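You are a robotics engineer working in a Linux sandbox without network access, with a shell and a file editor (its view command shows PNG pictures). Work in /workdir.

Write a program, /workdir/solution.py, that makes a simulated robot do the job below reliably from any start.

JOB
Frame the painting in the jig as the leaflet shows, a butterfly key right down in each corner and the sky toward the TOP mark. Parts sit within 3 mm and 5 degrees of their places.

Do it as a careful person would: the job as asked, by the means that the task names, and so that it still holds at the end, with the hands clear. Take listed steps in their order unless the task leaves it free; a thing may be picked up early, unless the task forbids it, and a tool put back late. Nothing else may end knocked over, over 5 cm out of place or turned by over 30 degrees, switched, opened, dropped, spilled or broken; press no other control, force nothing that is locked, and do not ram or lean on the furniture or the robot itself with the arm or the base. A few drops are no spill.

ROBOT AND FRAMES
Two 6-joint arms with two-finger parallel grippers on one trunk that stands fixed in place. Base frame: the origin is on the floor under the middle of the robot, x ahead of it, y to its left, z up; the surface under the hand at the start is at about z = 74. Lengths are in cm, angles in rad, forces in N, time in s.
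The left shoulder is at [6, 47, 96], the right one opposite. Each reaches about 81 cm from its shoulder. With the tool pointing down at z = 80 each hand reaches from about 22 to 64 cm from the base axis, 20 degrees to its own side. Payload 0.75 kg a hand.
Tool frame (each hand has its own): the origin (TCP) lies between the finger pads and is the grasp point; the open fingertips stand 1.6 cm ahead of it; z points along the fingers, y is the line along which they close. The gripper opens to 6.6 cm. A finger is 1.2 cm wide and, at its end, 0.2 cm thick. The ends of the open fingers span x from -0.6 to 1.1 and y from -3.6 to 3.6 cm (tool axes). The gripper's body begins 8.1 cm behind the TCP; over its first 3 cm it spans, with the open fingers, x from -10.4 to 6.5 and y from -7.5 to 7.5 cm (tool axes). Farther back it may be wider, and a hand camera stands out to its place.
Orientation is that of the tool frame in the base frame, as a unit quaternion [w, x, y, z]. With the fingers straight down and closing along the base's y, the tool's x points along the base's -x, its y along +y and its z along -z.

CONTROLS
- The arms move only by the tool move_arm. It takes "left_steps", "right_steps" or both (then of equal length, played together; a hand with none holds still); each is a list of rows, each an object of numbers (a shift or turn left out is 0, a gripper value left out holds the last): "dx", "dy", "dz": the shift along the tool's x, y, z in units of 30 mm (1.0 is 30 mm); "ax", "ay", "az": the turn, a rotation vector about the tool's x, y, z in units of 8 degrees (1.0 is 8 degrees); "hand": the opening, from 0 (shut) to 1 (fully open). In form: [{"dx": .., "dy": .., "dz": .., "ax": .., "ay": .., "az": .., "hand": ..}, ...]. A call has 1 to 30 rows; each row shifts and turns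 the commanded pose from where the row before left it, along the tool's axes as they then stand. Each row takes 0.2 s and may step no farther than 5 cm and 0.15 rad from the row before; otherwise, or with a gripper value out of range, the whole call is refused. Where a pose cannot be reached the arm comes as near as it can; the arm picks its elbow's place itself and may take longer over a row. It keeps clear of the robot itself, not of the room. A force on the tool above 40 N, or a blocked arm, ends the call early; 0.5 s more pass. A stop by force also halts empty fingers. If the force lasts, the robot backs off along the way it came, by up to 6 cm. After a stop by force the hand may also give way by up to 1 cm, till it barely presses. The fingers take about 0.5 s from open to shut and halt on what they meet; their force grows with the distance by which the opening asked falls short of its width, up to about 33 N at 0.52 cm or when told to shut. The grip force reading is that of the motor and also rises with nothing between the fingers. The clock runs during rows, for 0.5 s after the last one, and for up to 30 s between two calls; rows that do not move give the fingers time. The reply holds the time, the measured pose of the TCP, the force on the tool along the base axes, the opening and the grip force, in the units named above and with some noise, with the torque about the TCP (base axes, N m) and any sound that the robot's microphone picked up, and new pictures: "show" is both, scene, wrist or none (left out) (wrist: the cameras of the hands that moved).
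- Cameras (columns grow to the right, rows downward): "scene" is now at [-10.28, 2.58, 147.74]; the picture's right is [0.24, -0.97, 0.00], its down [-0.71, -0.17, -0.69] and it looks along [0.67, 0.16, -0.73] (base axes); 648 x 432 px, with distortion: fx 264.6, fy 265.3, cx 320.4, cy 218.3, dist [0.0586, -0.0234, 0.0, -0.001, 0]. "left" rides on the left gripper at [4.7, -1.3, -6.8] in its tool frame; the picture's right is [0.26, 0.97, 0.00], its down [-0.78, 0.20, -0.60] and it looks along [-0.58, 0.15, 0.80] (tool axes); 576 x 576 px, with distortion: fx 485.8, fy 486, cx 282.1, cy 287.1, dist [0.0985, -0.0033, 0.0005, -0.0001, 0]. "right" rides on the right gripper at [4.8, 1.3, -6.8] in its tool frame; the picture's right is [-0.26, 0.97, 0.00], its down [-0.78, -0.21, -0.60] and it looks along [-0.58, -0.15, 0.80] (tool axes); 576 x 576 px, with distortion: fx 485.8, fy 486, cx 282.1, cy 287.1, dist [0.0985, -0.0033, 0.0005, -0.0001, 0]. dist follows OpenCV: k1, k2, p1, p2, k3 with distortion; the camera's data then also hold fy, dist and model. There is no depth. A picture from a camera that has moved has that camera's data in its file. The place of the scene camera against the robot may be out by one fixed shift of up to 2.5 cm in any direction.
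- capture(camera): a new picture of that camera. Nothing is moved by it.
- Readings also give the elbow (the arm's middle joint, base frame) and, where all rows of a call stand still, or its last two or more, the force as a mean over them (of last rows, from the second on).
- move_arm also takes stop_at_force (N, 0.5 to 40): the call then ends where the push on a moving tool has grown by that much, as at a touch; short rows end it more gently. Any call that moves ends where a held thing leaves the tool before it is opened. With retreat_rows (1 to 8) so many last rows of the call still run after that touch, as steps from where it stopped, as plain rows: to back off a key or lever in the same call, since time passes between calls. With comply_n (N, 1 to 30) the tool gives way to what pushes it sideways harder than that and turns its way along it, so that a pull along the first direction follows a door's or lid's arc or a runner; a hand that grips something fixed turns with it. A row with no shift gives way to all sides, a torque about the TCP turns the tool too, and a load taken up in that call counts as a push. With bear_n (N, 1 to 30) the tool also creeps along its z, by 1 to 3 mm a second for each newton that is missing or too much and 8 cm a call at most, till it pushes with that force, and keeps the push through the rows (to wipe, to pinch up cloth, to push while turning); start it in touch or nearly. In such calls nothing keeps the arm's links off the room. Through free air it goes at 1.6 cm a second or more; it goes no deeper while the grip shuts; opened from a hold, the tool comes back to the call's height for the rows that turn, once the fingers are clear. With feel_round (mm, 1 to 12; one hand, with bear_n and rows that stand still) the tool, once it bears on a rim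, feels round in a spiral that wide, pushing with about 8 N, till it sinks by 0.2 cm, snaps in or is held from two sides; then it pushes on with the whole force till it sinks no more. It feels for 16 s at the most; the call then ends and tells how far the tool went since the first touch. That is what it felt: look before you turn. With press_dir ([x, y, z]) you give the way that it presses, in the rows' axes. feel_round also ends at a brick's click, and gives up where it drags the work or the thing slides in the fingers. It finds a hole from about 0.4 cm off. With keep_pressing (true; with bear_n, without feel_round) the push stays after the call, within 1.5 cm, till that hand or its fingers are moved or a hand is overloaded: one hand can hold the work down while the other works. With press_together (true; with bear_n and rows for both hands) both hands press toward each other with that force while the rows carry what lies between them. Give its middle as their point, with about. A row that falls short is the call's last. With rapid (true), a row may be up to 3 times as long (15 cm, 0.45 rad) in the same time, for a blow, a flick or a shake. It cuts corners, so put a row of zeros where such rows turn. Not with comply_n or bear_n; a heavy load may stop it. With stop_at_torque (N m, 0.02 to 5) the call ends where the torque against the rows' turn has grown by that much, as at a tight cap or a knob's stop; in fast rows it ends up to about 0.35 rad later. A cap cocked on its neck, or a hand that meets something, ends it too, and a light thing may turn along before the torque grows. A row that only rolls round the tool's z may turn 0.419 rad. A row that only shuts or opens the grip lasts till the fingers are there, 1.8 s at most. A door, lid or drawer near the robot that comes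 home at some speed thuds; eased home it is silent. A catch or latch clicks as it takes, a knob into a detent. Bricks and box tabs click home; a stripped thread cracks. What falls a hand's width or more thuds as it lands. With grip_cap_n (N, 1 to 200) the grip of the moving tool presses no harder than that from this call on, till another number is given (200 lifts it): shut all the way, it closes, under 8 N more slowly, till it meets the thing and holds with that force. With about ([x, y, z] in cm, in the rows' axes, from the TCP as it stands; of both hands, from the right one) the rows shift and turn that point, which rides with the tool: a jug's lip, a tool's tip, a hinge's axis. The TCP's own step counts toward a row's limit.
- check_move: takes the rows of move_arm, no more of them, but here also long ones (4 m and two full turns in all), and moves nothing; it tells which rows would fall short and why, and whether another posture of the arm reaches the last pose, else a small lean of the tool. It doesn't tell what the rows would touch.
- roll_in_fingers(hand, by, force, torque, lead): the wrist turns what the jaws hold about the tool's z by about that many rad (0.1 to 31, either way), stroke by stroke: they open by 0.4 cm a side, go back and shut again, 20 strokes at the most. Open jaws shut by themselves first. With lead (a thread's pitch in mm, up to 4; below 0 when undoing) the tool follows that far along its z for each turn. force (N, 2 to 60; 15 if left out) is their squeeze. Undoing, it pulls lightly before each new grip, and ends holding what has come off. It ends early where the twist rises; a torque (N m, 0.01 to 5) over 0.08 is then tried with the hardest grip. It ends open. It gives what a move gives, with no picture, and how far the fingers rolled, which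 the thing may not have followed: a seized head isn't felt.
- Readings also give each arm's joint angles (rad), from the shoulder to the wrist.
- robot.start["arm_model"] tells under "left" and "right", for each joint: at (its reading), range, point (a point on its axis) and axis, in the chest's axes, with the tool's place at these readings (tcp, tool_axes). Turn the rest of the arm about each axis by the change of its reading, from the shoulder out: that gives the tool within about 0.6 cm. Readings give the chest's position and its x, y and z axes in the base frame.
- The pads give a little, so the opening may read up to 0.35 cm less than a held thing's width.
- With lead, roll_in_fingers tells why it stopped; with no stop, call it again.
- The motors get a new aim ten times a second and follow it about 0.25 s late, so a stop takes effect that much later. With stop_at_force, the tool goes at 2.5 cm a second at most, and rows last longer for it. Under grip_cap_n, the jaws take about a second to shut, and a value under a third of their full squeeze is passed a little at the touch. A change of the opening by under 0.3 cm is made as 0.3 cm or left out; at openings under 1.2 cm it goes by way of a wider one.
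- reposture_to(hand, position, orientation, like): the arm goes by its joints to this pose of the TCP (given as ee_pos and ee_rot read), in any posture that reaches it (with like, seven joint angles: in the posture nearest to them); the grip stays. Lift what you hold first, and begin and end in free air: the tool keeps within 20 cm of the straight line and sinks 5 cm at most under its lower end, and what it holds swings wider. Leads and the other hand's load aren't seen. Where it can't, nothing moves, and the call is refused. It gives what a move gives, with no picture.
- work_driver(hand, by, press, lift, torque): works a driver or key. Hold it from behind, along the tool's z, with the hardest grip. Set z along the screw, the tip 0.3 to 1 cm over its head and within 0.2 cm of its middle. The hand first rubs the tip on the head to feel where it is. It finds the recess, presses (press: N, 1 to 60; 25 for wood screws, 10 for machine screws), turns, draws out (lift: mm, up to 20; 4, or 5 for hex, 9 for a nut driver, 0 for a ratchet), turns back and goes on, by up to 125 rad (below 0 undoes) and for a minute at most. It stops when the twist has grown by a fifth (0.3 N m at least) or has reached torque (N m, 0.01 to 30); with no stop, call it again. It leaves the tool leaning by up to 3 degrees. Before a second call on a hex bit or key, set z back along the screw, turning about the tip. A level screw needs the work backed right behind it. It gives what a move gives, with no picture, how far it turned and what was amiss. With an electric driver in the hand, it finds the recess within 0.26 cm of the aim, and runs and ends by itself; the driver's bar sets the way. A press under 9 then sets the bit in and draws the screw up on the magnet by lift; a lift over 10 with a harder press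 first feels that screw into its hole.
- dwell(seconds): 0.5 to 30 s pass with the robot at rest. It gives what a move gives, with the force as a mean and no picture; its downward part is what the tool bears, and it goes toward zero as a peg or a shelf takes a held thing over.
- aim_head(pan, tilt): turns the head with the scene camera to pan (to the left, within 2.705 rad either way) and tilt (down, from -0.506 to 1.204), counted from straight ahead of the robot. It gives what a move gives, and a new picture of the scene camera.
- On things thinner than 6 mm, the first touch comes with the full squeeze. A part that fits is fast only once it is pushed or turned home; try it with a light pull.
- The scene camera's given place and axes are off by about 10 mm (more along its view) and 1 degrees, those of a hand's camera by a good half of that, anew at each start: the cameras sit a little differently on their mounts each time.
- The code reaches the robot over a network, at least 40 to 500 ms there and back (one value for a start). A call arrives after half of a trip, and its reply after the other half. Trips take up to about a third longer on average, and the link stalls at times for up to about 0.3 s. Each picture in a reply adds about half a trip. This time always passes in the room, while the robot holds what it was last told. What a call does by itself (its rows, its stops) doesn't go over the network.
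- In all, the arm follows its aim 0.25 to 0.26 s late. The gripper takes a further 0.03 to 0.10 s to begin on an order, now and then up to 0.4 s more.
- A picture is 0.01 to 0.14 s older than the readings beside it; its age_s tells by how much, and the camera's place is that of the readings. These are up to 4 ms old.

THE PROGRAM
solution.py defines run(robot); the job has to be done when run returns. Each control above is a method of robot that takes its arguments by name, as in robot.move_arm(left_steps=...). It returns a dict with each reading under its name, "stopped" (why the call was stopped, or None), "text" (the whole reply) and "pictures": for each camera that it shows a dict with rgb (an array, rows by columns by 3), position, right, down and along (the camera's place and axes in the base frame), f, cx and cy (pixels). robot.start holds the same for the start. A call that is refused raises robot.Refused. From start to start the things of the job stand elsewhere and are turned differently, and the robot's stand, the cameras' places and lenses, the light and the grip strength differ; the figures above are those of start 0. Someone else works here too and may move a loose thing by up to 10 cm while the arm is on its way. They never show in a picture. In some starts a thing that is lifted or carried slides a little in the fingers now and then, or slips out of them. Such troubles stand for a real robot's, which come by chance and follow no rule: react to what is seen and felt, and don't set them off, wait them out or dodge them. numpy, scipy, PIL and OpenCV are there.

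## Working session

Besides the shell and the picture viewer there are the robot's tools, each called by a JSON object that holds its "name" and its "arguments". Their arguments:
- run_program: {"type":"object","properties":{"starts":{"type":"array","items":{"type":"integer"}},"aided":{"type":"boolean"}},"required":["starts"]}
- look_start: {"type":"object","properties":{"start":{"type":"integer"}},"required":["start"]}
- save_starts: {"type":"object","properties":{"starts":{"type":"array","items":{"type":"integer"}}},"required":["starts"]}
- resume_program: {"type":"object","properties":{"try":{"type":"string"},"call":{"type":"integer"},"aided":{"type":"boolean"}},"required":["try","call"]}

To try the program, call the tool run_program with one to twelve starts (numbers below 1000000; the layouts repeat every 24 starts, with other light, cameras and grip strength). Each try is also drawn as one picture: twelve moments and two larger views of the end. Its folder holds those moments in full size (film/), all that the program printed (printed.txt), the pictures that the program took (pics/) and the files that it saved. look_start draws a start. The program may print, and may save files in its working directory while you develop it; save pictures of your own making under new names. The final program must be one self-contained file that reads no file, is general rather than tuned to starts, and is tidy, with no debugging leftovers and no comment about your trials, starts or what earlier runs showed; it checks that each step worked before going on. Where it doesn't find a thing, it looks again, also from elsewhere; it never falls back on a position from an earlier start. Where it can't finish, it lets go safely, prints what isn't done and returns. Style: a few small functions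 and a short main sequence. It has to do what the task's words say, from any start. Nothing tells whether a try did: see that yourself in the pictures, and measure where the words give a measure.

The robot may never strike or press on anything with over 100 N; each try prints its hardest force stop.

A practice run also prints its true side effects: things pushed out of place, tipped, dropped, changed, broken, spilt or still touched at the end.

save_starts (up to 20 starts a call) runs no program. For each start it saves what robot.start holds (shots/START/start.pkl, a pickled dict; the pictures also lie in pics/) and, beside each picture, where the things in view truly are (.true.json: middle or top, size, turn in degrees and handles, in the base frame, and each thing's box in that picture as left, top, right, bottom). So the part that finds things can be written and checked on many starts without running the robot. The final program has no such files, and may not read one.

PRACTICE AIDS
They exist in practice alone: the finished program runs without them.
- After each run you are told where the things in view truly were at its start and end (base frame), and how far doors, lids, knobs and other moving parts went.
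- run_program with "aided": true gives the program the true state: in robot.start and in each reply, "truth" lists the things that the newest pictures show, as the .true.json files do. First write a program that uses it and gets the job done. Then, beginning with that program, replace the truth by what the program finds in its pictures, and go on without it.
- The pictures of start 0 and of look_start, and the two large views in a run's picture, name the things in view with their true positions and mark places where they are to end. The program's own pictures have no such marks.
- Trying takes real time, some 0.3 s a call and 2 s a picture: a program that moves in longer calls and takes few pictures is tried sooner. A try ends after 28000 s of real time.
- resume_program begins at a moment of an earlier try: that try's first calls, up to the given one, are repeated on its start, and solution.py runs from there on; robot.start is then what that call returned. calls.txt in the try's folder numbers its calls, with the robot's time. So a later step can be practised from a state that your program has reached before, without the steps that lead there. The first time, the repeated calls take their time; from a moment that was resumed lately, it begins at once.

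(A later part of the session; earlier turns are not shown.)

```bash
cd /workdir; cat src/h_bench.py src/i_plan.py
```

```text
# ---------------------------------------------------------------- the job and what is known of it

SEEN, GLIMPSED = 0.35, 1.5  # how far off a loose part may be when a hand camera, or only the head, has seen it

# Where a part goes, in the jig's frame; its offsets from there at the last look and when it is let go;
# the rails that it rests on.
Place = namedtuple("Place", "name kind pose way rails")


def rail_place(name, quarter):
    along_blocks, between_mitres = [(0, -0.02, 1.05), (0, -0.07, 0)], [(0, -0.36, 2.0), (0, 0.03, 0)]
    return Place(name, RAILS, turn(2, quarter * np.pi / 2) @ shift(y=-HALF),
                 along_blocks if quarter % 2 else between_mitres, ())


def key_place(name, angle, *rails):
    pose = turn(2, angle * DEG) @ planar(HALF * np.sqrt(2) - SOCKET_FROM_TIP, 0, SOCKET_FLOOR, np.pi / 2)
    return Place(name, KEYS, pose, [(0, 0, 1.37), (0, 0, 0.5)], rails)


TOP, BOTTOM, LEFT, RIGHT = FRAME = (rail_place("top rail", 1), rail_place("bottom rail", 3),
                                    rail_place("left rail", 2), rail_place("right rail", 0))
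PLACES = [*FRAME,
          key_place("top right key", -45, TOP, RIGHT), key_place("top left key", 45, TOP, LEFT),
          key_place("bottom right key", -135, BOTTOM, RIGHT), key_place("bottom left key", 135, BOTTOM, LEFT),
          Place("barn panel", BARNS, shift(0, 3, LEDGE_TOP), [(0, 0, 1.2), (0, 0, 0.1)], FRAME),
          Place("spruce panel", SPRUCES, shift(0, -3, LEDGE_TOP), [(0, -0.03, 1.2), (0, 0.02, 0.65)], FRAME)]


class Part:
    """A rail, key or panel. `doubt` is how far off its pose may be."""

    def __init__(self, kind, pose, doubt):
        self.kind, self.shape, self.pose, self.doubt = kind, kind.shape, pose, doubt

    def play(self, doubt, rise=0.0):
        """Twists by which it may lie elsewhere on its floor, or be lifted off it."""
        return wobble(self.pose, [doubt, doubt, rise], np.array([rise, rise, doubt]) * 0.6 / max(self.shape.radius, 2.5))


class Bench:
    """The arms, the jig, the parts and what else stands about."""

    def __init__(self, robot):
        self.robot = robot
        self.arms = [Arm(robot, "left"), Arm(robot, "right")]
        self.jig, self.extent, self.head_fix = None, None, np.eye(4)
        self.obstacles = np.full(GRID.shape[:2], TABLE + 16, np.float32)
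        self.loose, self.fitted, self.lost_at = [], {}, np.zeros(2)

    def fixed(self):
        return [self.jig, *self.fitted.values()] if self.jig else []

    def bodies(self, without=None):
        return [body for body in self.fixed() + self.loose if body is not without]

    def missing(self, kind):
        """How many parts of a kind are not accounted for."""
        known = [*self.fitted.values(), *(part for part in self.loose if part.doubt <= SEEN)]
        return sum(place.kind is kind for place in PLACES) - sum(part.kind is kind for part in known)

    def known(self, without=None):
        return [body for body in self.bodies(without) if getattr(body, "doubt", 0) <= SEEN]

    def on_jig(self, part):
        return part.pose[2, 3] > TABLE + 0.3 and overlaps(part, [self.jig], 0)

    def lose(self, part):
        """Keep of a part only the hint where it last was."""
        self.lost_at = part.pose[:2, 3]
        self.loose = [other for other in self.loose if other is not part]
        self.loose.append(Part(part.kind, flattened(part.pose, TABLE), GLIMPSED))

    def goal(self, place):
        """Where a part belongs, given how the jig and the rails under it lie."""
        frames = [self.fitted[rail.name].pose @ inv(rail.pose) for rail in place.rails] or [self.jig.pose]
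        return flattened(np.mean(frames, axis=0) @ place.pose, self.jig.pose[2, 3] + place.pose[2, 3])

    def room(self, without=None):
        """Height maps with a tight, an easy and a wide margin round everything."""
        obstacles = self.obstacles.copy()
        for part in self.loose:
            if part.doubt <= SEEN:
                obstacles[raised(np.zeros_like(obstacles), [part], 1.3) > 0] = TABLE
        heights = raised(obstacles, self.bodies(without), 0)
        return [cv2.dilate(heights, disc(margin / CELL)) for margin in (0.25, 0.75, 2)]


def overlaps(part, bodies, share=0.1):
    """Whether more than a share of a part, seen from above, lies over one of some bodies."""
    middle = part.shape.points.mean(0)
    inside = np.concatenate([middle + size * (part.shape.points[::3] - middle) for size in (0.3, 0.6, 0.8)])
    for body in bodies:
        points = carry(inv(body.pose) @ part.pose, inside)
        points[:, 2] = body.shape.solids[0][:, 2].mean()
        if (body.shape.gap(points) < 0).mean() > share:
            return True
    return False


def flattened(pose, z):
    return planar(pose[0, 3], pose[1, 3], z, yaw_of(pose))


def apart(a, b):
    return norm(a[:2, 3] - b[:2, 3])


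# ---------------------------------------------------------------- looking with a hand

MATCH = 0.42  # least score of a true match


def matches(fit, least=MATCH):
    return fit.score > least and fit.count >= 20


def in_sight(picture, body, border=4):
    """The share of a body that lies within a picture."""
    return picture.shows(picture.project(carry(body.pose, body.shape.points)), border).mean()


def in_hand(arm):
    if arm.held:
        arm.held.pose = arm.tool() @ arm.grip
    return [arm.held] if arm.held else []


def check_grip(arm, picture):
    """Measure how the held part sits in the fingers: about as it was taken, unless it has slid."""
    tool, best = arm.tool(), None
    job = picture, [Body(arm.held.shape, tool @ arm.taken)], fingers(tool, arm.gap)
    for play, rock in ((1, 1), (4, 2), (10, 7)):
        modes = wobble(tool @ shift(TIP[0], 0, 1.2), [0.1 * play, 0.06, 0.08 * play],
                       np.array([rock, 1.5 * play, rock]) * DEG)
        fit = align([job], modes)
        if matches(fit, best.score + 0.05 if best else MATCH):
            best, arm.grip = fit, inv(tool) @ fit.motion @ job[1][0].pose
            arm.taken = arm.grip if play > 1 else arm.taken
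        if fit.score > 0.65:
            break


def check_hand(bench, arm, picture):
    """Measure where the hand is from the jig and what is in it, and then how the rails have shifted."""
    def fit_alone(body, modes):
        fit = align([(picture, [body], bench.bodies(body) + in_hand(arm))], modes)
        return fit if matches(fit) and fit.count > 60 else None

    fit = align([(picture, bench.fixed(), bench.loose + in_hand(arm))], arm.modes())
    picture.anchored = matches(fit, 0.36) and fit.count >= 40
    if not picture.anchored:
        return
    rails = [part for part in bench.fitted.values() if part.kind is RAILS and in_sight(picture, part) > 0.08]
    arm.learn(picture, fit, wobble(arm.tool(), 0.15, 0.5 * DEG) if rails else STILL)
    for body, play in [(bench.jig, STILL)] * bool(rails) + [(rail, rail.play(0.12)) for rail in rails]:
        if fit := fit_alone(body, np.r_[arm.modes(), play]):
            arm.learn(picture, fit, play)
    for rail in rails:
        if fit := fit_alone(rail, rail.play(0.12)):
            rail.pose = fit.motion @ rail.pose


def stands_out(picture, body, others):
    """Whether a picture shows a body in a warmer colour than the table, and no timber round about it."""
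    colours = against_table(picture)
    warmth, free = colours[..., 0] - colours[..., 2], picture.clear & ~picture.silhouette(others, 3)
    around = picture.silhouette([body], 12) & ~picture.silhouette([body], 5) & free
    return (np.median(warmth[picture.silhouette([body]) & picture.clear]) > 0.03
            and (warmth[around] > 0.14).sum() <= 0.25 * around.sum())


def check_in_jig(bench, picture, part, doubt, rise):
    """Measure how a part lies in the jig, where it need not lie flat."""
    fit = align([(picture, [part], bench.bodies(part))], part.play(doubt, rise))
    found = picture.anchored and matches(fit, 0.53 if part.kind is KEYS else MATCH)
    if found:
        part.pose = fit.motion @ part.pose
    return found


def name_panel(picture, part):
    """Give a panel the motif and the way up that its colours show."""
    colours, mixes = against_table(picture), RANDOM.dirichlet(np.full(4, 0.5), 300)

    def agreement(kind, pose):
        total = 0
        for colour, weight, outline in kind.patches:
            pixels = picture.project(carry(pose, mixes @ level(outline, PANEL_HEIGHT)))
            u, v = pixels[picture.shows(pixels)].round().astype(int).T
            total += weight * likeness(colours[v, u], colour).sum()
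        return total

    ways = itertools.product((BARNS, SPRUCES), (part.pose, part.pose @ turn(2, np.pi)))
    part.kind, part.pose = max(ways, key=lambda way: agreement(*way))


def is_new_part(bench, picture, part, found, fit):
    """Whether a first match is beyond doubt: it rests on enough edges, takes up free room, and has its colour."""
    return ((fit.score - 0.3) * np.sqrt(fit.count) > 2.3 and not overlaps(found, bench.known(part))
            and (part.kind is not KEYS or fit.score > 0.6 or stands_out(picture, found, bench.bodies(part))))


def check_part(bench, arm, picture, part, starts=(np.eye(4),)):
    """Measure where a loose part lies, trying it in some ways. The table tells the hand's height too."""
    def attempt(start):
        guess = Part(part.kind, part.pose @ start, part.doubt)
        modes = np.r_[arm.modes(), guess.play(part.doubt)]
        return align([(picture, [guess], bench.bodies(part))], modes), guess

    if bench.on_jig(part):
        return check_in_jig(bench, picture, part, part.doubt, 0.1)
    fit, guess = max(map(attempt, starts), key=lambda pair: pair[0].score * (pair[0].count >= 45))
    found, new = Body(part.shape, fit.motion @ guess.pose), part.doubt > SEEN
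    if fit.score < 0.52 or fit.count < 45 or new and not is_new_part(bench, picture, part, found, fit):
        return False
    seen = inv(picture.pose) @ found.pose
    arm.learn(picture, fit, guess.play(2 * part.doubt, 0.02))
    part.pose, part.doubt = flattened(picture.pose @ seen, TABLE), SEEN
    if new and part.shape is PANEL:
        name_panel(picture, part)
    return True


def observe(bench, arm):
    """Take a picture with a hand and learn from it how that hand and its load stand."""
    picture = arm.look()
    if arm.held:
        check_grip(arm, picture)
    picture.blank(fingers(arm.tool(), arm.gap))
    check_hand(bench, arm, picture)
    in_hand(arm)
    return picture


# ---------------------------------------------------------------- room for the hand

BODY = np.array([(x, y, -8.1) for x in (-2.5, 2.5) for y in (-7.5, -4, 0, 4, 7.5)]
                + [(x, y, z) for y in (-3, 0, 3) for x, z in (
                    (3.6, -4.85), (6.5, -6), (6.5, -8.5), (-6, -8.6), (-9.5, -9.6), (-10.4, -11.1))]
                + [(4.5 * np.cos(a), 4.5 * np.sin(a), z) for z in (-13, -17, -21) for a in np.arange(6) * np.pi / 3])
STAND = np.array([18.0, 85.5])  # the robot keeps its hands ahead of this x or above this z
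LIFT = np.array([0, -1, 0, 0, 1, 0]) / 55  # joint turns that raise the tool by about 1 cm


def finger_points(gap):
    tip, root = FINGER.solids[0][:4], FINGER.solids[0][4:]
    blade = np.concatenate([tip + share * (root - tip) for share in (0, 0.1, 0.2, 0.35, 0.6, 1)])
    blade = np.r_[blade, [tip.mean(0)]] + [0, gap / 2, 0]
    return np.r_[blade, blade * [1, -1, 1]]


def carry_all(poses, points):
    return points @ poses[..., :3, :3].swapaxes(-1, -2) + poses[..., None, :3, 3]


def over(heights, tools, points):
    """For each tool pose, the least height of some points of the tool over a map."""
    placed = carry_all(tools, points)
    return (placed[..., 2] - lookup(heights, placed)).min(-1)


def arm_over(heights, arm, q, tools):
    """The least height of the forearm over a map, or the hand's distance from the robot's stand if that is less."""
    joints = links(arm.sign, q)
    elbow, wrist = joints[2][..., :3, 3] + arm.error[SHOULDER], tools[..., :3, 3] - HAND * tools[..., :3, 2]
    line = wrist[..., None, :] + np.linspace(0, 1, 9)[:, None] * (elbow - wrist)[..., None, :]
    forearm = np.concatenate([line + side for side in ([3, 0, -4], [0, 3, -4], [0, -3, -4])], -2)
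    hand = carry_all(joints[-1], np.r_[BODY, finger_points(OPEN)[::3]])
    return np.minimum((forearm[..., 2] - lookup(heights, forearm)).min(-1), (hand[..., ::2] - STAND).max(-1).min(-1))


def awkwardness(arm, room, tools, gap):
    """How hard each tool pose is to reach and how cramped it is; infinite where it cannot be had."""
    tight, easy, wide = room
    q = arm.rough_joints(tools)
    possible = within_limits(q, 0.07) & (q[..., 2] > 0.45) & (q[..., 4] > 0.35)
    q, tools, blades = q[possible], tools[possible], finger_points(gap)
    body = np.minimum(over(wide, tools, BODY), arm_over(wide, arm, q, tools))
    cost = (np.maximum(0.85 - q[:, 2], 0) * 7 + np.maximum(0.7 - q[:, 4], 0) * 5 + np.maximum(np.abs(q[:, 5]) - 2.8, 0) * 4
            + np.maximum(2 - body, 0) + 1.5 * (over(easy, tools, blades) < 0.05))
    costs = np.full(possible.shape, np.inf)
    costs[possible] = np.where((body > 0.3) & (over(tight, tools, blades) > 0.05), cost, np.inf)
    return costs


def park_pose(arm):
    return inverse(arm.sign, shift(26, 50 * arm.sign, 102) @ pointing(0, 0))


def travel(bench, arm, q, gap=None):
    """Go to joint readings, lifted as far as things on the way ask for, with the other arm parked."""
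    for other in bench.arms:
        if other is not arm and np.abs(other.q - park_pose(other)).max() > 0.1:
            route(bench, other, park_pose(other))
    route(bench, arm, q, gap)


def route(bench, arm, q, gap=None):
    tight, _, wide = bench.room()
    points = np.r_[BODY, finger_points(arm.gap), finger_points(arm.gap if gap is None else gap)]
    if arm.held:
        points = np.r_[points, carry(arm.grip, arm.held.shape.points[::8])]

    def risk(stops):
        if not within_limits(stops[1:3]).all():
            return np.inf
        path = np.concatenate([np.linspace(a, b, n) for a, b, n in zip(stops, stops[1:], (4, 40, 4))])
        tools = arm.rough_tools(path)
        near = np.minimum(over(wide, tools, points), arm_over(wide, arm, path, tools))
        return (np.clip(1.5 - near[4:-4], 0, 4).sum() + 10 * np.clip(-over(tight, tools, points), 0, 2).sum()
                + 0.03 * (norm(stops[1] - stops[0]) + norm(stops[3] - stops[2])) / norm(LIFT))

    lifts = (0, 2, 4, 7, 11, 16, 24)
    stops = min((np.array([arm.q, arm.q + up * LIFT, q + down * LIFT, q]) for up in lifts for down in lifts), key=risk)
    arm.follow([stops[i] for i in (1, 2, 3) if (stops[i] != stops[i - 1]).any()], 3.0 if arm.held else 4.2, gap)


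def vantage(bench, point, distance, arms, unlike=None):
    """An arm and joint readings from which its camera has a good view of a point."""
    headings, tilts = (v.ravel() for v in np.meshgrid(np.arange(0, 360, 20) * DEG, np.array([-30, -20, -10, 0, 10]) * DEG))
    room, choices = bench.room(), []
    for arm in arms:
        tools = shift(*point) @ pointing(headings, tilts) @ shift(*-carry(arm.mount @ turn(0, 7 * DEG), [0, 0, distance]))
        q = np.nan_to_num(arm.rough_joints(tools))
        costs = awkwardness(arm, room, tools, OPEN) + (tilts / DEG + 30) / 25 + 0.3 * np.abs(q - arm.q).sum(1)
        costs += 0.3 * np.clip(8 - over(cv2.dilate(room[2], disc(4 / CELL)), tools, np.r_[BODY, finger_points(OPEN)]), 0, 10)
        if unlike is not None:
            costs += 4 * np.maximum(1 - np.abs(q - unlike).max(1) / 1.3, 0)
        choices.append((costs.min(), arm, q[costs.argmin()]))
    cost, arm, q = min(choices, key=lambda choice: choice[0])
    if not np.isfinite(cost):
        raise Trouble("no hand gets a view of that spot")
    return arm, q


# ---------------------------------------------------------------- grips and routes

# The tool's pose in the part's frame, the width gripped, the opening on the way in, and what speaks against it.
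Grip = namedtuple("Grip", "tool width opening cost")
SIGHT = np.array([-0.29, 0, 0.96])  # coming in along this axis of the tool, the camera keeps its target in view


TILTS = (-40, -35, -30, -24, -18, -10, 0, 10, 20, 28, 35)


def grips_across(middle, offsets, width, opening, cost=0.0, tilts=TILTS, roll=0):
    """Grips that close along the y axis of a pose, the lower corners of the fingertips level with it."""
    grips = []
    for x, flip, tilt in itertools.product(offsets, (0, np.pi), tilts):
        lean = tilt * DEG
        tool = (middle @ shift(x) @ turn(0, roll * DEG) @ planar(0, 0, 0.5 * abs(np.sin(lean)), flip)
                @ shift(0.3 * np.tan(lean)) @ pointing(0, lean) @ shift(*-TIP))
        grips.append(Grip(tool, width, opening, cost + (tilt / 32) ** 2 + max(tilt + 10, 0) / 14 + abs(x) / 4))
    return grips


GRIPS = {RAILS.name: grips_across(shift(0, 1.5, 1.0), (-4.6, -1.4, 0, 1.4, 4.6), RAIL_FACE, 4.1)
         + grips_across(shift(0, 1.5, 0.78), (-1.4, 0, 1.4), 3.1, 4.6, 5, TILTS[1:9], 16)
         + grips_across(shift(0, 2.15, 0.95), (-1.4, 0, 1.4), 4.4, 5.9, 5, TILTS[1:9], -15),
         KEYS.name: grips_across(shift(z=0.85), (0,), 1.0, 2.4, 0, TILTS[4:8])
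         + grips_across(shift(z=0.85), (0,), 1.0, 2.4, 2, TILTS[:4] + TILTS[8:])
         + grips_across(planar(0, 0, 0.85, np.pi / 2), (0,), 2.17, 3.3, 0.3),
         BARNS.name: grips_across(shift(z=1.1), (-3, -1.5, 0, 1.5, 3), 5.85, OPEN),
         SPRUCES.name: grips_across(shift(z=1.48), (-1.5, 0, 1.5), 5.85, OPEN)}


def backed_off(tools, rise):
    """Tool poses drawn back along the line of sight until they are higher by `rise`."""
    way = tools[..., :3, :3] @ SIGHT
    moved = tools.copy()
    moved[..., :3, 3] += way * rise / way[..., 2:]
    return moved


def picking_costs(arm, room, pose, grips):
    costs = np.zeros(len(grips))
    for opening in {grip.opening for grip in grips}:
        some = np.array([grip.opening == opening for grip in grips])
        tools = pose @ np.array([grip.tool for grip in grips])[some]
        lows = [tools, backed_off(tools, 1), backed_off(tools, 2), shift(z=3) @ tools]
        costs[some] = np.maximum(awkwardness(arm, room, np.array(lows), opening).max(0),
                                 awkwardness(arm, room, np.array([backed_off(tools, r) for r in (3.2, 6.5)]), OPEN).max(0))
    return costs


def putting_costs(arm, room, pose, way, grips):
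    costs = np.zeros(len(grips))
    stops = np.array([pose @ shift(*offset) for offset in (np.add(way[0], (0, 0, 3.3)), *way)])
    for width in {grip.width for grip in grips}:
        some = np.array([grip.width == width for grip in grips])
        tools = stops[:, None] @ np.array([grip.tool for grip in grips])[some]
        costs[some] = awkwardness(arm, room, tools, width + 0.6).max(0)
    return costs


def variants(place):
    """Ways to put a part down at its place, each with what speaks against it.

    A key goes in either way round. The top rail may lie askew, with one tip near its corner, to be pushed home.
    """
    ways = [(0, place)]
    if place.kind is KEYS:
        ways.append((0, place._replace(pose=place.pose @ turn(2, np.pi))))
    if place is TOP or place is BOTTOM:
        for end, angle in itertools.product((1, -1), (12, 17, 22, 27, 32)):
            askew = shift(end * (HALF - 0.3), 0.35) @ turn(2, -end * angle * DEG) @ shift(-end * HALF)
            ways.append((1.5 + angle / 12, place._replace(pose=place.pose @ askew, way=SET_DOWN)))
    return ways


def stopovers(bench, part, room):
    """Free spots on the table where a part can be put down and gripped anew, in random order."""
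    spots = np.array([planar(x, y, TABLE, yaw * DEG) for x in np.arange(27, 66, 2.0)
                      for y in np.arange(-36, 37, 2.0) for yaw in range(0, 360, 15)])
    corners = np.concatenate(part.shape.solids)
    outline = np.r_[part.shape.points[::10], corners] * [1, 1, 0]
    off_table = cv2.dilate(np.where(bench.extent, 0, 99).astype(np.float32), disc(2 / CELL))
    free = np.maximum(cv2.dilate(room[1], disc(0.75 / CELL)), off_table)
    spots = spots[over(free, spots, outline[::4]) > -0.1]
    spots = spots[over(free, spots, outline) > -0.1]
    return [Place("table", part.kind, pose, SET_DOWN, ()) for pose in inv(bench.jig.pose) @ RANDOM.permutation(spots)[:600]]


SET_DOWN = [(0, 0, 1.0), (0, 0, 0)]
DETOUR = 3.0  # what speaks against putting a part down on the way


def legs(bench, part, place, detours):
    """Possible next legs of a part's way, straight home or by way of the table, as (cost, part, arm, grip, place)."""
    grips, room = GRIPS[part.kind.name], bench.room(without=part)
    own = np.array([grip.cost for grip in grips])
    picks, puts = [own + picking_costs(arm, room, part.pose, grips) for arm in bench.arms], []
    for arm, pick_costs in zip(bench.arms, picks):
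        ways = [(extra + putting_costs(arm, room, bench.goal(way), way.way, grips), way) for extra, way in variants(place)]
        puts.append(own + np.min([costs for costs, _ in ways], axis=0))
        for costs, way in ways:
            yield (pick_costs + costs).min(), part, arm, grips[(pick_costs + costs).argmin()], way
    for stop in stopovers(bench, part, room)[:detours * np.isfinite(np.min(picks))]:
        pose = bench.goal(stop)
        second = min((costs + picking_costs(arm, room, pose, grips)).min() for arm, costs in zip(bench.arms, puts))
        for arm, pick_costs in zip(bench.arms, picks):
            first = pick_costs + putting_costs(arm, room, pose, stop.way, grips)
            yield first.min() + min(second, 99) + DETOUR, part, arm, grips[first.argmin()], stop


def plan(bench, parts, place):
    """The part, arm, grip and place of the best next leg."""
    for detours, good_enough in ((0, 7), (250, np.inf)):
        cost, *leg = min((leg for part in parts for leg in legs(bench, part, place, detours)), key=lambda leg: leg[0])
        if cost < good_enough:
            return leg
    raise Trouble(f"no hand can get at the {place.kind.name}")


def set_aside(bench, arm):
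    """The nearest free spot on the table where an arm can put down what it holds."""
    room, grip = bench.room(), Grip(inv(arm.grip), arm.gap, OPEN, 0)
    stops = stopovers(bench, arm.held, room)[:600]
    return min(stops, key=lambda stop: putting_costs(arm, room, bench.goal(stop), stop.way, [grip])[0]
               + 0.05 * apart(bench.goal(stop), arm.tool()))
```

```bash
cd /workdir; cat src/j_search.py src/k_skills.py src/z_main.py
```

```text
# ---------------------------------------------------------------- searching

KINDS = (BARNS, SPRUCES, RAILS, KEYS)
LIKELY = {BARNS.name: 0.45, SPRUCES.name: 0.42, RAILS.name: 0.55, KEYS.name: 0.45}  # least score of a hint
TURNS = {RAILS.name: (np.eye(4), shift(y=3.8) @ turn(2, np.pi)), KEYS.name: turn(2, np.arange(6) * 30 * DEG)}


def round_about(point, reach):
    return point[0] - reach, point[0] + reach, point[1] - reach, point[1] + reach


def quartered(count):
    """The jig given some quarter turns about the middle of its plate."""
    return shift(0.9) @ turn(2, count * np.pi / 2) @ shift(-0.9)


def find_jig(picture, area, extent):
    """The jig's pose as a picture shows it, or None."""
    guess = spot(picture, JIGS, area, extent, floor=TABLE + PLATE, most=1)[0][1]
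    tries = []
    for pose in (guess @ quartered(count) for count in range(4)):
        modes = np.r_[wobble(pose, [0.8, 0.8, 0], [0, 0, 3 * DEG]), wobble(picture.pose, 1.0, 1.2 * DEG)]
        fit = align([(picture, [Body(JIG, pose)], [])], modes)
        tries.append((fit.score + 0.04 * pose[0, 0], fit, pose))
    _, fit, pose = max(tries, key=lambda t: t[0])
    return fit.motion @ pose if matches(fit, 0.3) else None


def head_picture(bench):
    for arm in bench.arms:
        route(bench, arm, park_pose(arm))
    picture = Picture(bench.robot.aim_head(pan=0.0, tilt=0.85)["pictures"]["scene"])
    picture.pose = bench.head_fix @ picture.pose
    return picture


def survey(bench, picture):
    """Note from the head's picture where parts seem to lie and what else stands about."""
    bench.loose = [part for part in bench.loose if part.doubt <= SEEN]
    bench.extent = area = table_extent(picture)
    for kind in KINDS:
        if kind is KEYS:
            bench.obstacles = obstacle_heights(picture, bench.extent, bench.bodies())
            area = area & (bench.obstacles < TABLE + 0.5)
        for _ in range(bench.missing(kind) + 2 * (kind is KEYS and bench.missing(kind) > 0)):
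            score, pose = spot(picture, kind, WORKTOP, area, bench.bodies(), most=1)[0]
            if score > LIKELY[kind.name]:
                bench.loose.append(Part(kind, pose, GLIMPSED))


def meet_jig(bench, arm):
    """Let an arm learn from two or more views of the jig where it stands toward it."""
    views, last = 0, None
    for _ in range(6):
        last = vantage(bench, bench.jig.pose[:3, 3], 36 - 8 * (views > 0), [arm], last)[1]
        travel(bench, arm, last, OPEN)
        picture = arm.look()
        picture.blank(fingers(arm.tool(), arm.gap))
        if not views:
            seen = find_jig(picture, round_about(bench.jig.pose[:2, 3], 12), bench.extent | True)
            if seen is None:
                continue
            count = round(wrap(yaw_of(seen) - yaw_of(bench.jig.pose)) / (np.pi / 2))
            bench.jig = Body(JIG, bench.jig.pose @ quartered(count))
            arm.learn(picture, align_from(picture, bench.jig, seen))
        check_hand(bench, arm, picture)
        views += picture.anchored
        if views == 2:
            return
    raise Trouble(f"the {arm.side} hand does not make out the jig")


def align_from(picture, body, seen):
    """The fit of a body that is known to show at about some other pose."""
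    fit = align([(picture, [Body(body.shape, seen)], [])], wobble(seen, 0.2, 0.5 * DEG))
    return fit._replace(motion=fit.motion @ seen @ inv(body.pose), weight=fit.weight / 100)


def get_bearings(bench):
    for arm in bench.arms:
        arm.regain()
        arm.find_mount()
    for _ in range(3):
        picture = head_picture(bench)
        seen = find_jig(picture, WORKTOP, table_extent(picture))
        if seen is not None:
            break
    else:
        raise Trouble("the jig is not to be seen")
    bench.jig = Body(JIG, flattened(seen, TABLE + PLATE))
    bench.head_fix = bench.jig.pose @ inv(seen)
    picture.pose = bench.head_fix @ picture.pose
    survey(bench, picture)
    for arm in bench.arms:
        meet_jig(bench, arm)


def inspect(bench, point, distance=25):
    """Look at a spot with a hand, and note afresh all parts that lie in full view."""
    try:
        arm, q = vantage(bench, (*point[:2], TABLE), distance, bench.arms)
    except Trouble:
        return
    travel(bench, arm, q, OPEN)
    picture = observe(bench, arm)

    def in_view(part):
        return in_sight(picture, part, 12) > 0.8

    bench.loose = [part for part in bench.loose if not in_view(part)
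                   or part.doubt <= SEEN and check_part(bench, arm, picture, part)]
    for kind in KINDS:
        known = bench.known()
        for score, pose in spot(picture, kind, round_about(point, 0.7 * distance), bench.extent, known, most=4):
            part = Part(kind, pose, 1.0)
            if score > 0.8 * LIKELY[kind.name] and in_view(part) and not overlaps(part, known, 0.4):
                hints = [b for b in bench.loose if b.doubt > SEEN and (overlaps(part, [b]) or overlaps(b, [part]))]
                bench.loose = [b for b in bench.loose if b not in hints]
                found = check_part(bench, arm, picture, part, TURNS.get(kind.name, [np.eye(4)]))
                bench.loose += [part] if found else hints
                known += [part] * found


def find(bench, kind):
    """The loose parts of a kind: by the hints at hand, else by a new survey, else by looking everywhere."""
    def seen():
        return [part for part in bench.loose if part.kind is kind and part.doubt <= SEEN]

    sweep = sorted(itertools.product((35, 51, 67), range(-36, 37, 18)), key=lambda p: norm(p - bench.lost_at))
    for search in ["hints", "survey", *sweep]:
        if search == "survey":
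            survey(bench, head_picture(bench))
        elif search != "hints":
            inspect(bench, search, 30)
        for hint in [part for part in bench.loose if part.kind is kind and part.doubt > SEEN]:
            if hint in bench.loose and bench.missing(kind) > 0:
                bench.loose.remove(hint)
                inspect(bench, carry(hint.pose, hint.shape.points.mean(0)), 20 if kind is KEYS else 27)
        if seen():
            return [part for part in seen() if bench.on_jig(part)] or seen()
    raise Trouble(f"no {kind.name} is to be found")


# ---------------------------------------------------------------- picking and putting

def rise(arm, height=3.0):
    arm.slide(shift(z=height) @ arm.tool())


def pick(bench, arm, part, grip):
    """Take a part, looking twice on the way down, and lift it."""
    way = (part.pose @ grip.tool)[:3, :3] @ SIGHT
    glide = Glide(arm, lambda: part.pose @ grip.tool, way)
    clear = part.shape.points[:, 2].max() + 0.4 - carry(grip.tool, finger_points(0))[:, 2].min()
    far, near, hover = np.array([6.5, 3.2, clear]) / -way[2]
    travel(bench, arm, arm.joints(glide.pose(far)), OPEN)
    for stop, gap in ((near, OPEN), (hover, grip.opening)):
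        picture, before = observe(bench, arm), part.pose
        if not check_part(bench, arm, picture, part):
            bench.lose(part)
            raise Trouble(f"the {part.kind.name} is not where it was")
        if apart(before, part.pose) > 2 or abs(wrap(yaw_of(before) - yaw_of(part.pose))) > 15 * DEG:
            raise Trouble(f"the {part.kind.name} has moved")
        glide.to(stop, gap)
    for attempt in range(5):
        if glide.miss(hover)[0] < 0.12 + 0.02 * attempt:
            break
        glide.to(hover)
    glide.on(hover)
    arm.fingers_to(0)
    if not -0.45 < arm.gap - grip.width < 0.35:
        arm.fingers_to(grip.opening)
        rise(arm)
        raise Trouble(f"the grip on the {part.kind.name} failed")
    bench.loose.remove(part)
    arm.held = part
    arm.grip = arm.taken = inv(arm.tool()) @ part.pose
    rise(arm)


def line_up(bench, arm, glide, hover, slack):
    """Bring the held part to the start of its last stretch, until a picture shows it right there."""
    corners = np.concatenate(arm.held.shape.solids)
    for attempt in range(12):
        glide.to(hover)
        if glide.miss(hover, carry(arm.grip, corners))[0] < 1.5 * slack + 0.01 * attempt:
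            observe(bench, arm)
        beside, above = glide.miss(hover, carry(arm.grip, corners))
        if beside < slack + 0.01 * attempt and -0.15 < above < 0.3:
            return
    raise Trouble(f"the {arm.held.kind.name} cannot be lined up")


def put(bench, arm, place):
    """Bring the held part in along its way, watching both it and its place, and let go once it is down."""
    first, last = np.array(place.way)
    observe(bench, arm)
    glide = Glide(arm, lambda: bench.goal(place) @ shift(*last) @ inv(arm.grip),
                  bench.goal(place)[:3, :3] @ (last - first))
    hover, tight = norm(last - first), place.kind is KEYS and place.way is not SET_DOWN
    slack = 0.5 if place.way is SET_DOWN else 0.08 if place.kind is KEYS else 0.13
    travel(bench, arm, arm.joints(glide.pose(hover + 3.3)))
    observe(bench, arm)
    glide.to(hover + 1.2)
    observe(bench, arm)
    for attempt in range(6):
        line_up(bench, arm, glide, hover, slack)
        glide.on(hover, 0.15 * (last[2] == 0), 15 * tight)
        if tight and attempt % 2 and glide.miss(0)[1] > 0.25:
            arm.feel_down()
        if glide.miss(0)[1] < 0.25:
            return let_go(bench, arm)
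    raise Trouble(f"the {place.kind.name} does not go in")


def let_go(bench, arm):
    """Open the fingers a little and draw them up."""
    part, = in_hand(arm)
    arm.fingers_to(min(arm.gap + 1.1, OPEN))
    arm.held = None
    if not bench.on_jig(part):
        part.pose = flattened(part.pose, TABLE)
    bench.loose.append(part)
    rise(arm)


# ---------------------------------------------------------------- pushing and pressing

def prods(steepness):
    """Orientations of the shut fingers, with the tip at the origin, and what speaks against each."""
    heading, lean, roll = (v.ravel() * DEG for v in np.meshgrid(
        np.arange(0, 360, 15), (0, 8, 16, 24, 30, 36, 42), np.arange(0, 360, 90)))
    tools = pointing(heading, lean) @ turn(2, roll)
    view = np.arccos(-(tools[:, :3, :3] @ [-0.6, 0, 0.8])[:, 2])
    tools = tools @ shift(*-TIP)
    tools[:, 2, 3] -= over(np.zeros((1, 1)), tools, finger_points(0))
    return tools, steepness * (lean / (30 * DEG)) ** 2 + view / (40 * DEG)


def best_prod(bench, part, spots, tools, costs):
    """The arm and orientation that suit best to bring the fingertips to all of some spots."""
    room, choices = bench.room(without=part), []
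    poses = np.array([shift(*point) @ tools for point in spots])
    for arm in bench.arms:
        total = costs + awkwardness(arm, room, poses, 0).max(0)
        total += 0.15 * np.nan_to_num(np.abs(arm.rough_joints(poses[0]) - arm.q).sum(1))
        choices.append((total.min(), arm, tools[total.argmin()]))
    cost, arm, tool = min(choices, key=lambda choice: choice[0])
    if not np.isfinite(cost):
        raise Trouble(f"no hand can get at the {part.kind.name} to push it")
    return arm, tool


def press(bench, part, top, force):
    """Press a point of a part straight down with the shut fingertips. Tells the arm and how low they got."""
    arm, tool = best_prod(bench, part, [top + (0, 0, 4), top + (0, 0, 0.1)], *prods(2))
    corners = carry(tool, finger_points(0))
    lowest = corners[corners[:, 2] < 0.08].mean(0)
    glide = Glide(arm, lambda: shift(*top - lowest) @ tool, np.array([0, 0, -1.0]))
    travel(bench, arm, arm.joints(glide.pose(4)), 0)
    observe(bench, arm)
    glide.to(1.8)
    for attempt in range(5):
        glide.to(0.5)
        if glide.miss(0.5)[0] < 0.15 + 0.02 * attempt:
            break
    glide.on(0.5, 0.2)
    height = arm.bear(carry(inv(tool), lowest), force)
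    rise(arm)
    return arm, height


def push_rail(bench, rail, place):
    """Slide a rail toward its place with the shut fingertips: on its inner face, or endwise on a mitre."""
    goal = bench.goal(place)
    tips = carry(inv(goal) @ rail.pose, [(-HALF, 0, 0), (HALF, 0, 0)])
    if tips[:, 1].max() > 0.15:
        end = 1 if tips[1, 1] > tips[0, 1] else -1
        face, normal = np.array([1.3 * end, RAIL_FACE, 1.0]), np.array([0, 1, 0])
    else:
        end = np.sign(tips[:, 0].sum())
        face, normal = np.array([6.65 * end, 2.4, 1.0]), np.array([end, 1, 0]) / np.sqrt(2)
    pivot = np.array([-end * HALF, 0, 0])

    def stages():
        """The rail's poses as it swings home about the tip that is nearer to its place."""
        swing = np.r_[carry(goal, pivot) - carry(rail.pose, pivot), 0, 0, wrap(yaw_of(goal) - yaw_of(rail.pose))]
        return [screw(swing * share, carry(rail.pose, pivot)) @ rail.pose for share in np.linspace(0, 1, 5)]

    def touching(pose, tool, clear=0.0):
        blade, outward = carry(tool, finger_points(0)), pose[:3, :3] @ normal
        low = blade[blade[:, 2] < 0.7]
        contact = low[(low @ outward).argmin()] * [1, 1, 0]
        return shift(*carry(pose, face) - contact + clear * outward) @ tool

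    tools, costs = prods(0.5)
    spots = [carry(stages()[0], face + normal) + (0, 0, 3), *(carry(pose, face + 0.3 * normal) for pose in stages()[::2])]
    arm, tool = best_prod(bench, rail, spots, tools, costs + 3 * np.abs(tools[:, 2, 0]))
    travel(bench, arm, arm.joints(shift(z=3) @ touching(rail.pose, tool, 0.5)), 0)
    observe(bench, arm)
    arm.slide(touching(rail.pose, tool, 0.5))
    for pose in stages()[1:]:
        arm.slide(touching(pose, tool), 0.4)
    if normal[0] == 0:
        arm.slide(touching(goal, tool, -0.2), 0.4)
    arm.slide(touching(goal, tool, 0.3))
    rise(arm)
    return arm


def locate(bench, arm, part, doubt, rise):
    """Measure how a part lies in the jig: from where the hand is, else from farther off."""
    for distance in (None, 16, 24):
        if distance:
            arm, q = vantage(bench, carry(part.pose, part.shape.points.mean(0)), distance, bench.arms, arm.q)
            travel(bench, arm, q, OPEN)
        elif arm.gap < OPEN - 0.3:
            arm.fingers_to(OPEN)
        if check_in_jig(bench, observe(bench, arm), part, doubt, rise):
            return
    bench.lose(part)
    raise Trouble(f"the {part.kind.name} is not where it was put")


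def misfit(bench, part, place):
    """How far a part's worst corner is beside its place, and how far above it."""
    corners = np.concatenate(part.shape.solids)
    off = carry(part.pose, corners) - carry(bench.goal(place), corners)
    return norm(off[:, :2], axis=1).max(), off[:, 2].max()


def seat_key(bench, arm, key, place):
    """Press a key until the fingertips feel its top as low as it can be, and see that it is there."""
    for force in (18, 26, 33):
        top = carry(bench.goal(place), (0, 0, KEY_HEIGHT))
        arm, height = press(bench, key, top + (0, 0, 0.2), force)
        key.pose = shift(z=max(height - top[2], 0)) @ bench.goal(place)
        if -0.3 < height - top[2] < 0.17:
            break
    locate(bench, arm, key, 0.08, 0.04)
    return -0.35 < height - top[2] < 0.2 and misfit(bench, key, place)[0] < 0.3


def seat_flat(bench, arm, part, place):
    """Push or press a rail or a panel until it is seen to lie flat in its place."""
    pressed, doubt = 0, 0.2
    for _ in range(6):
        locate(bench, arm, part, doubt, 0.3)
        beside, above = misfit(bench, part, place)
        if above < (0.3 if part.kind is RAILS else 0.17):
            part.pose = flattened(part.pose, bench.goal(place)[2, 3])
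            if beside < 0.24 or place.name not in (TOP.name, BOTTOM.name):
                return beside < 0.26
            arm, doubt = push_rail(bench, part, place), 0.5
            part.pose = bench.goal(place)
        elif beside < 0.45 and pressed < 2:
            pressed += 1
            top = np.array([0, 1.5 * (part.kind is RAILS), part.shape.points[:, 2].max()])
            arm, _ = press(bench, part, carry(part.pose, top), 8 + 6 * pressed)
        else:
            break
    return False


# ---------------------------------------------------------------- the job

def recover(bench):
    """After trouble, leave both hands empty and clear of things."""
    for arm in bench.arms:
        if arm.held and arm.gap < 0.5:
            bench.lose(*in_hand(arm))
            arm.held = None
        elif arm.held:
            put(bench, arm, set_aside(bench, arm))


def fill(bench, place):
    """Get a part to one place and see that it sits right, trying anew after any trouble."""
    for _ in range(12):
        try:
            recover(bench)
            part, arm, grip, way = plan(bench, find(bench, place.kind), place)
            pick(bench, arm, part, grip)
            put(bench, arm, way)
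            if way.name != place.name:
                continue
            if not (seat_key if part.kind is KEYS else seat_flat)(bench, arm, part, place):
                raise Trouble("it does not sit right")
            bench.loose.remove(part)
            bench.fitted[place.name] = part
            return
        except Trouble as trouble:
            print(f"{place.name}: {trouble}")
    raise Trouble(f"the {place.name} could not be fitted")


def run(robot):
    bench = Bench(robot)
    try:
        get_bearings(bench)
        for place in PLACES:
            fill(bench, place)
    except Trouble as trouble:
        print("Stopped:", trouble)
    for arm in bench.arms:
        route(bench, arm, park_pose(arm))
```

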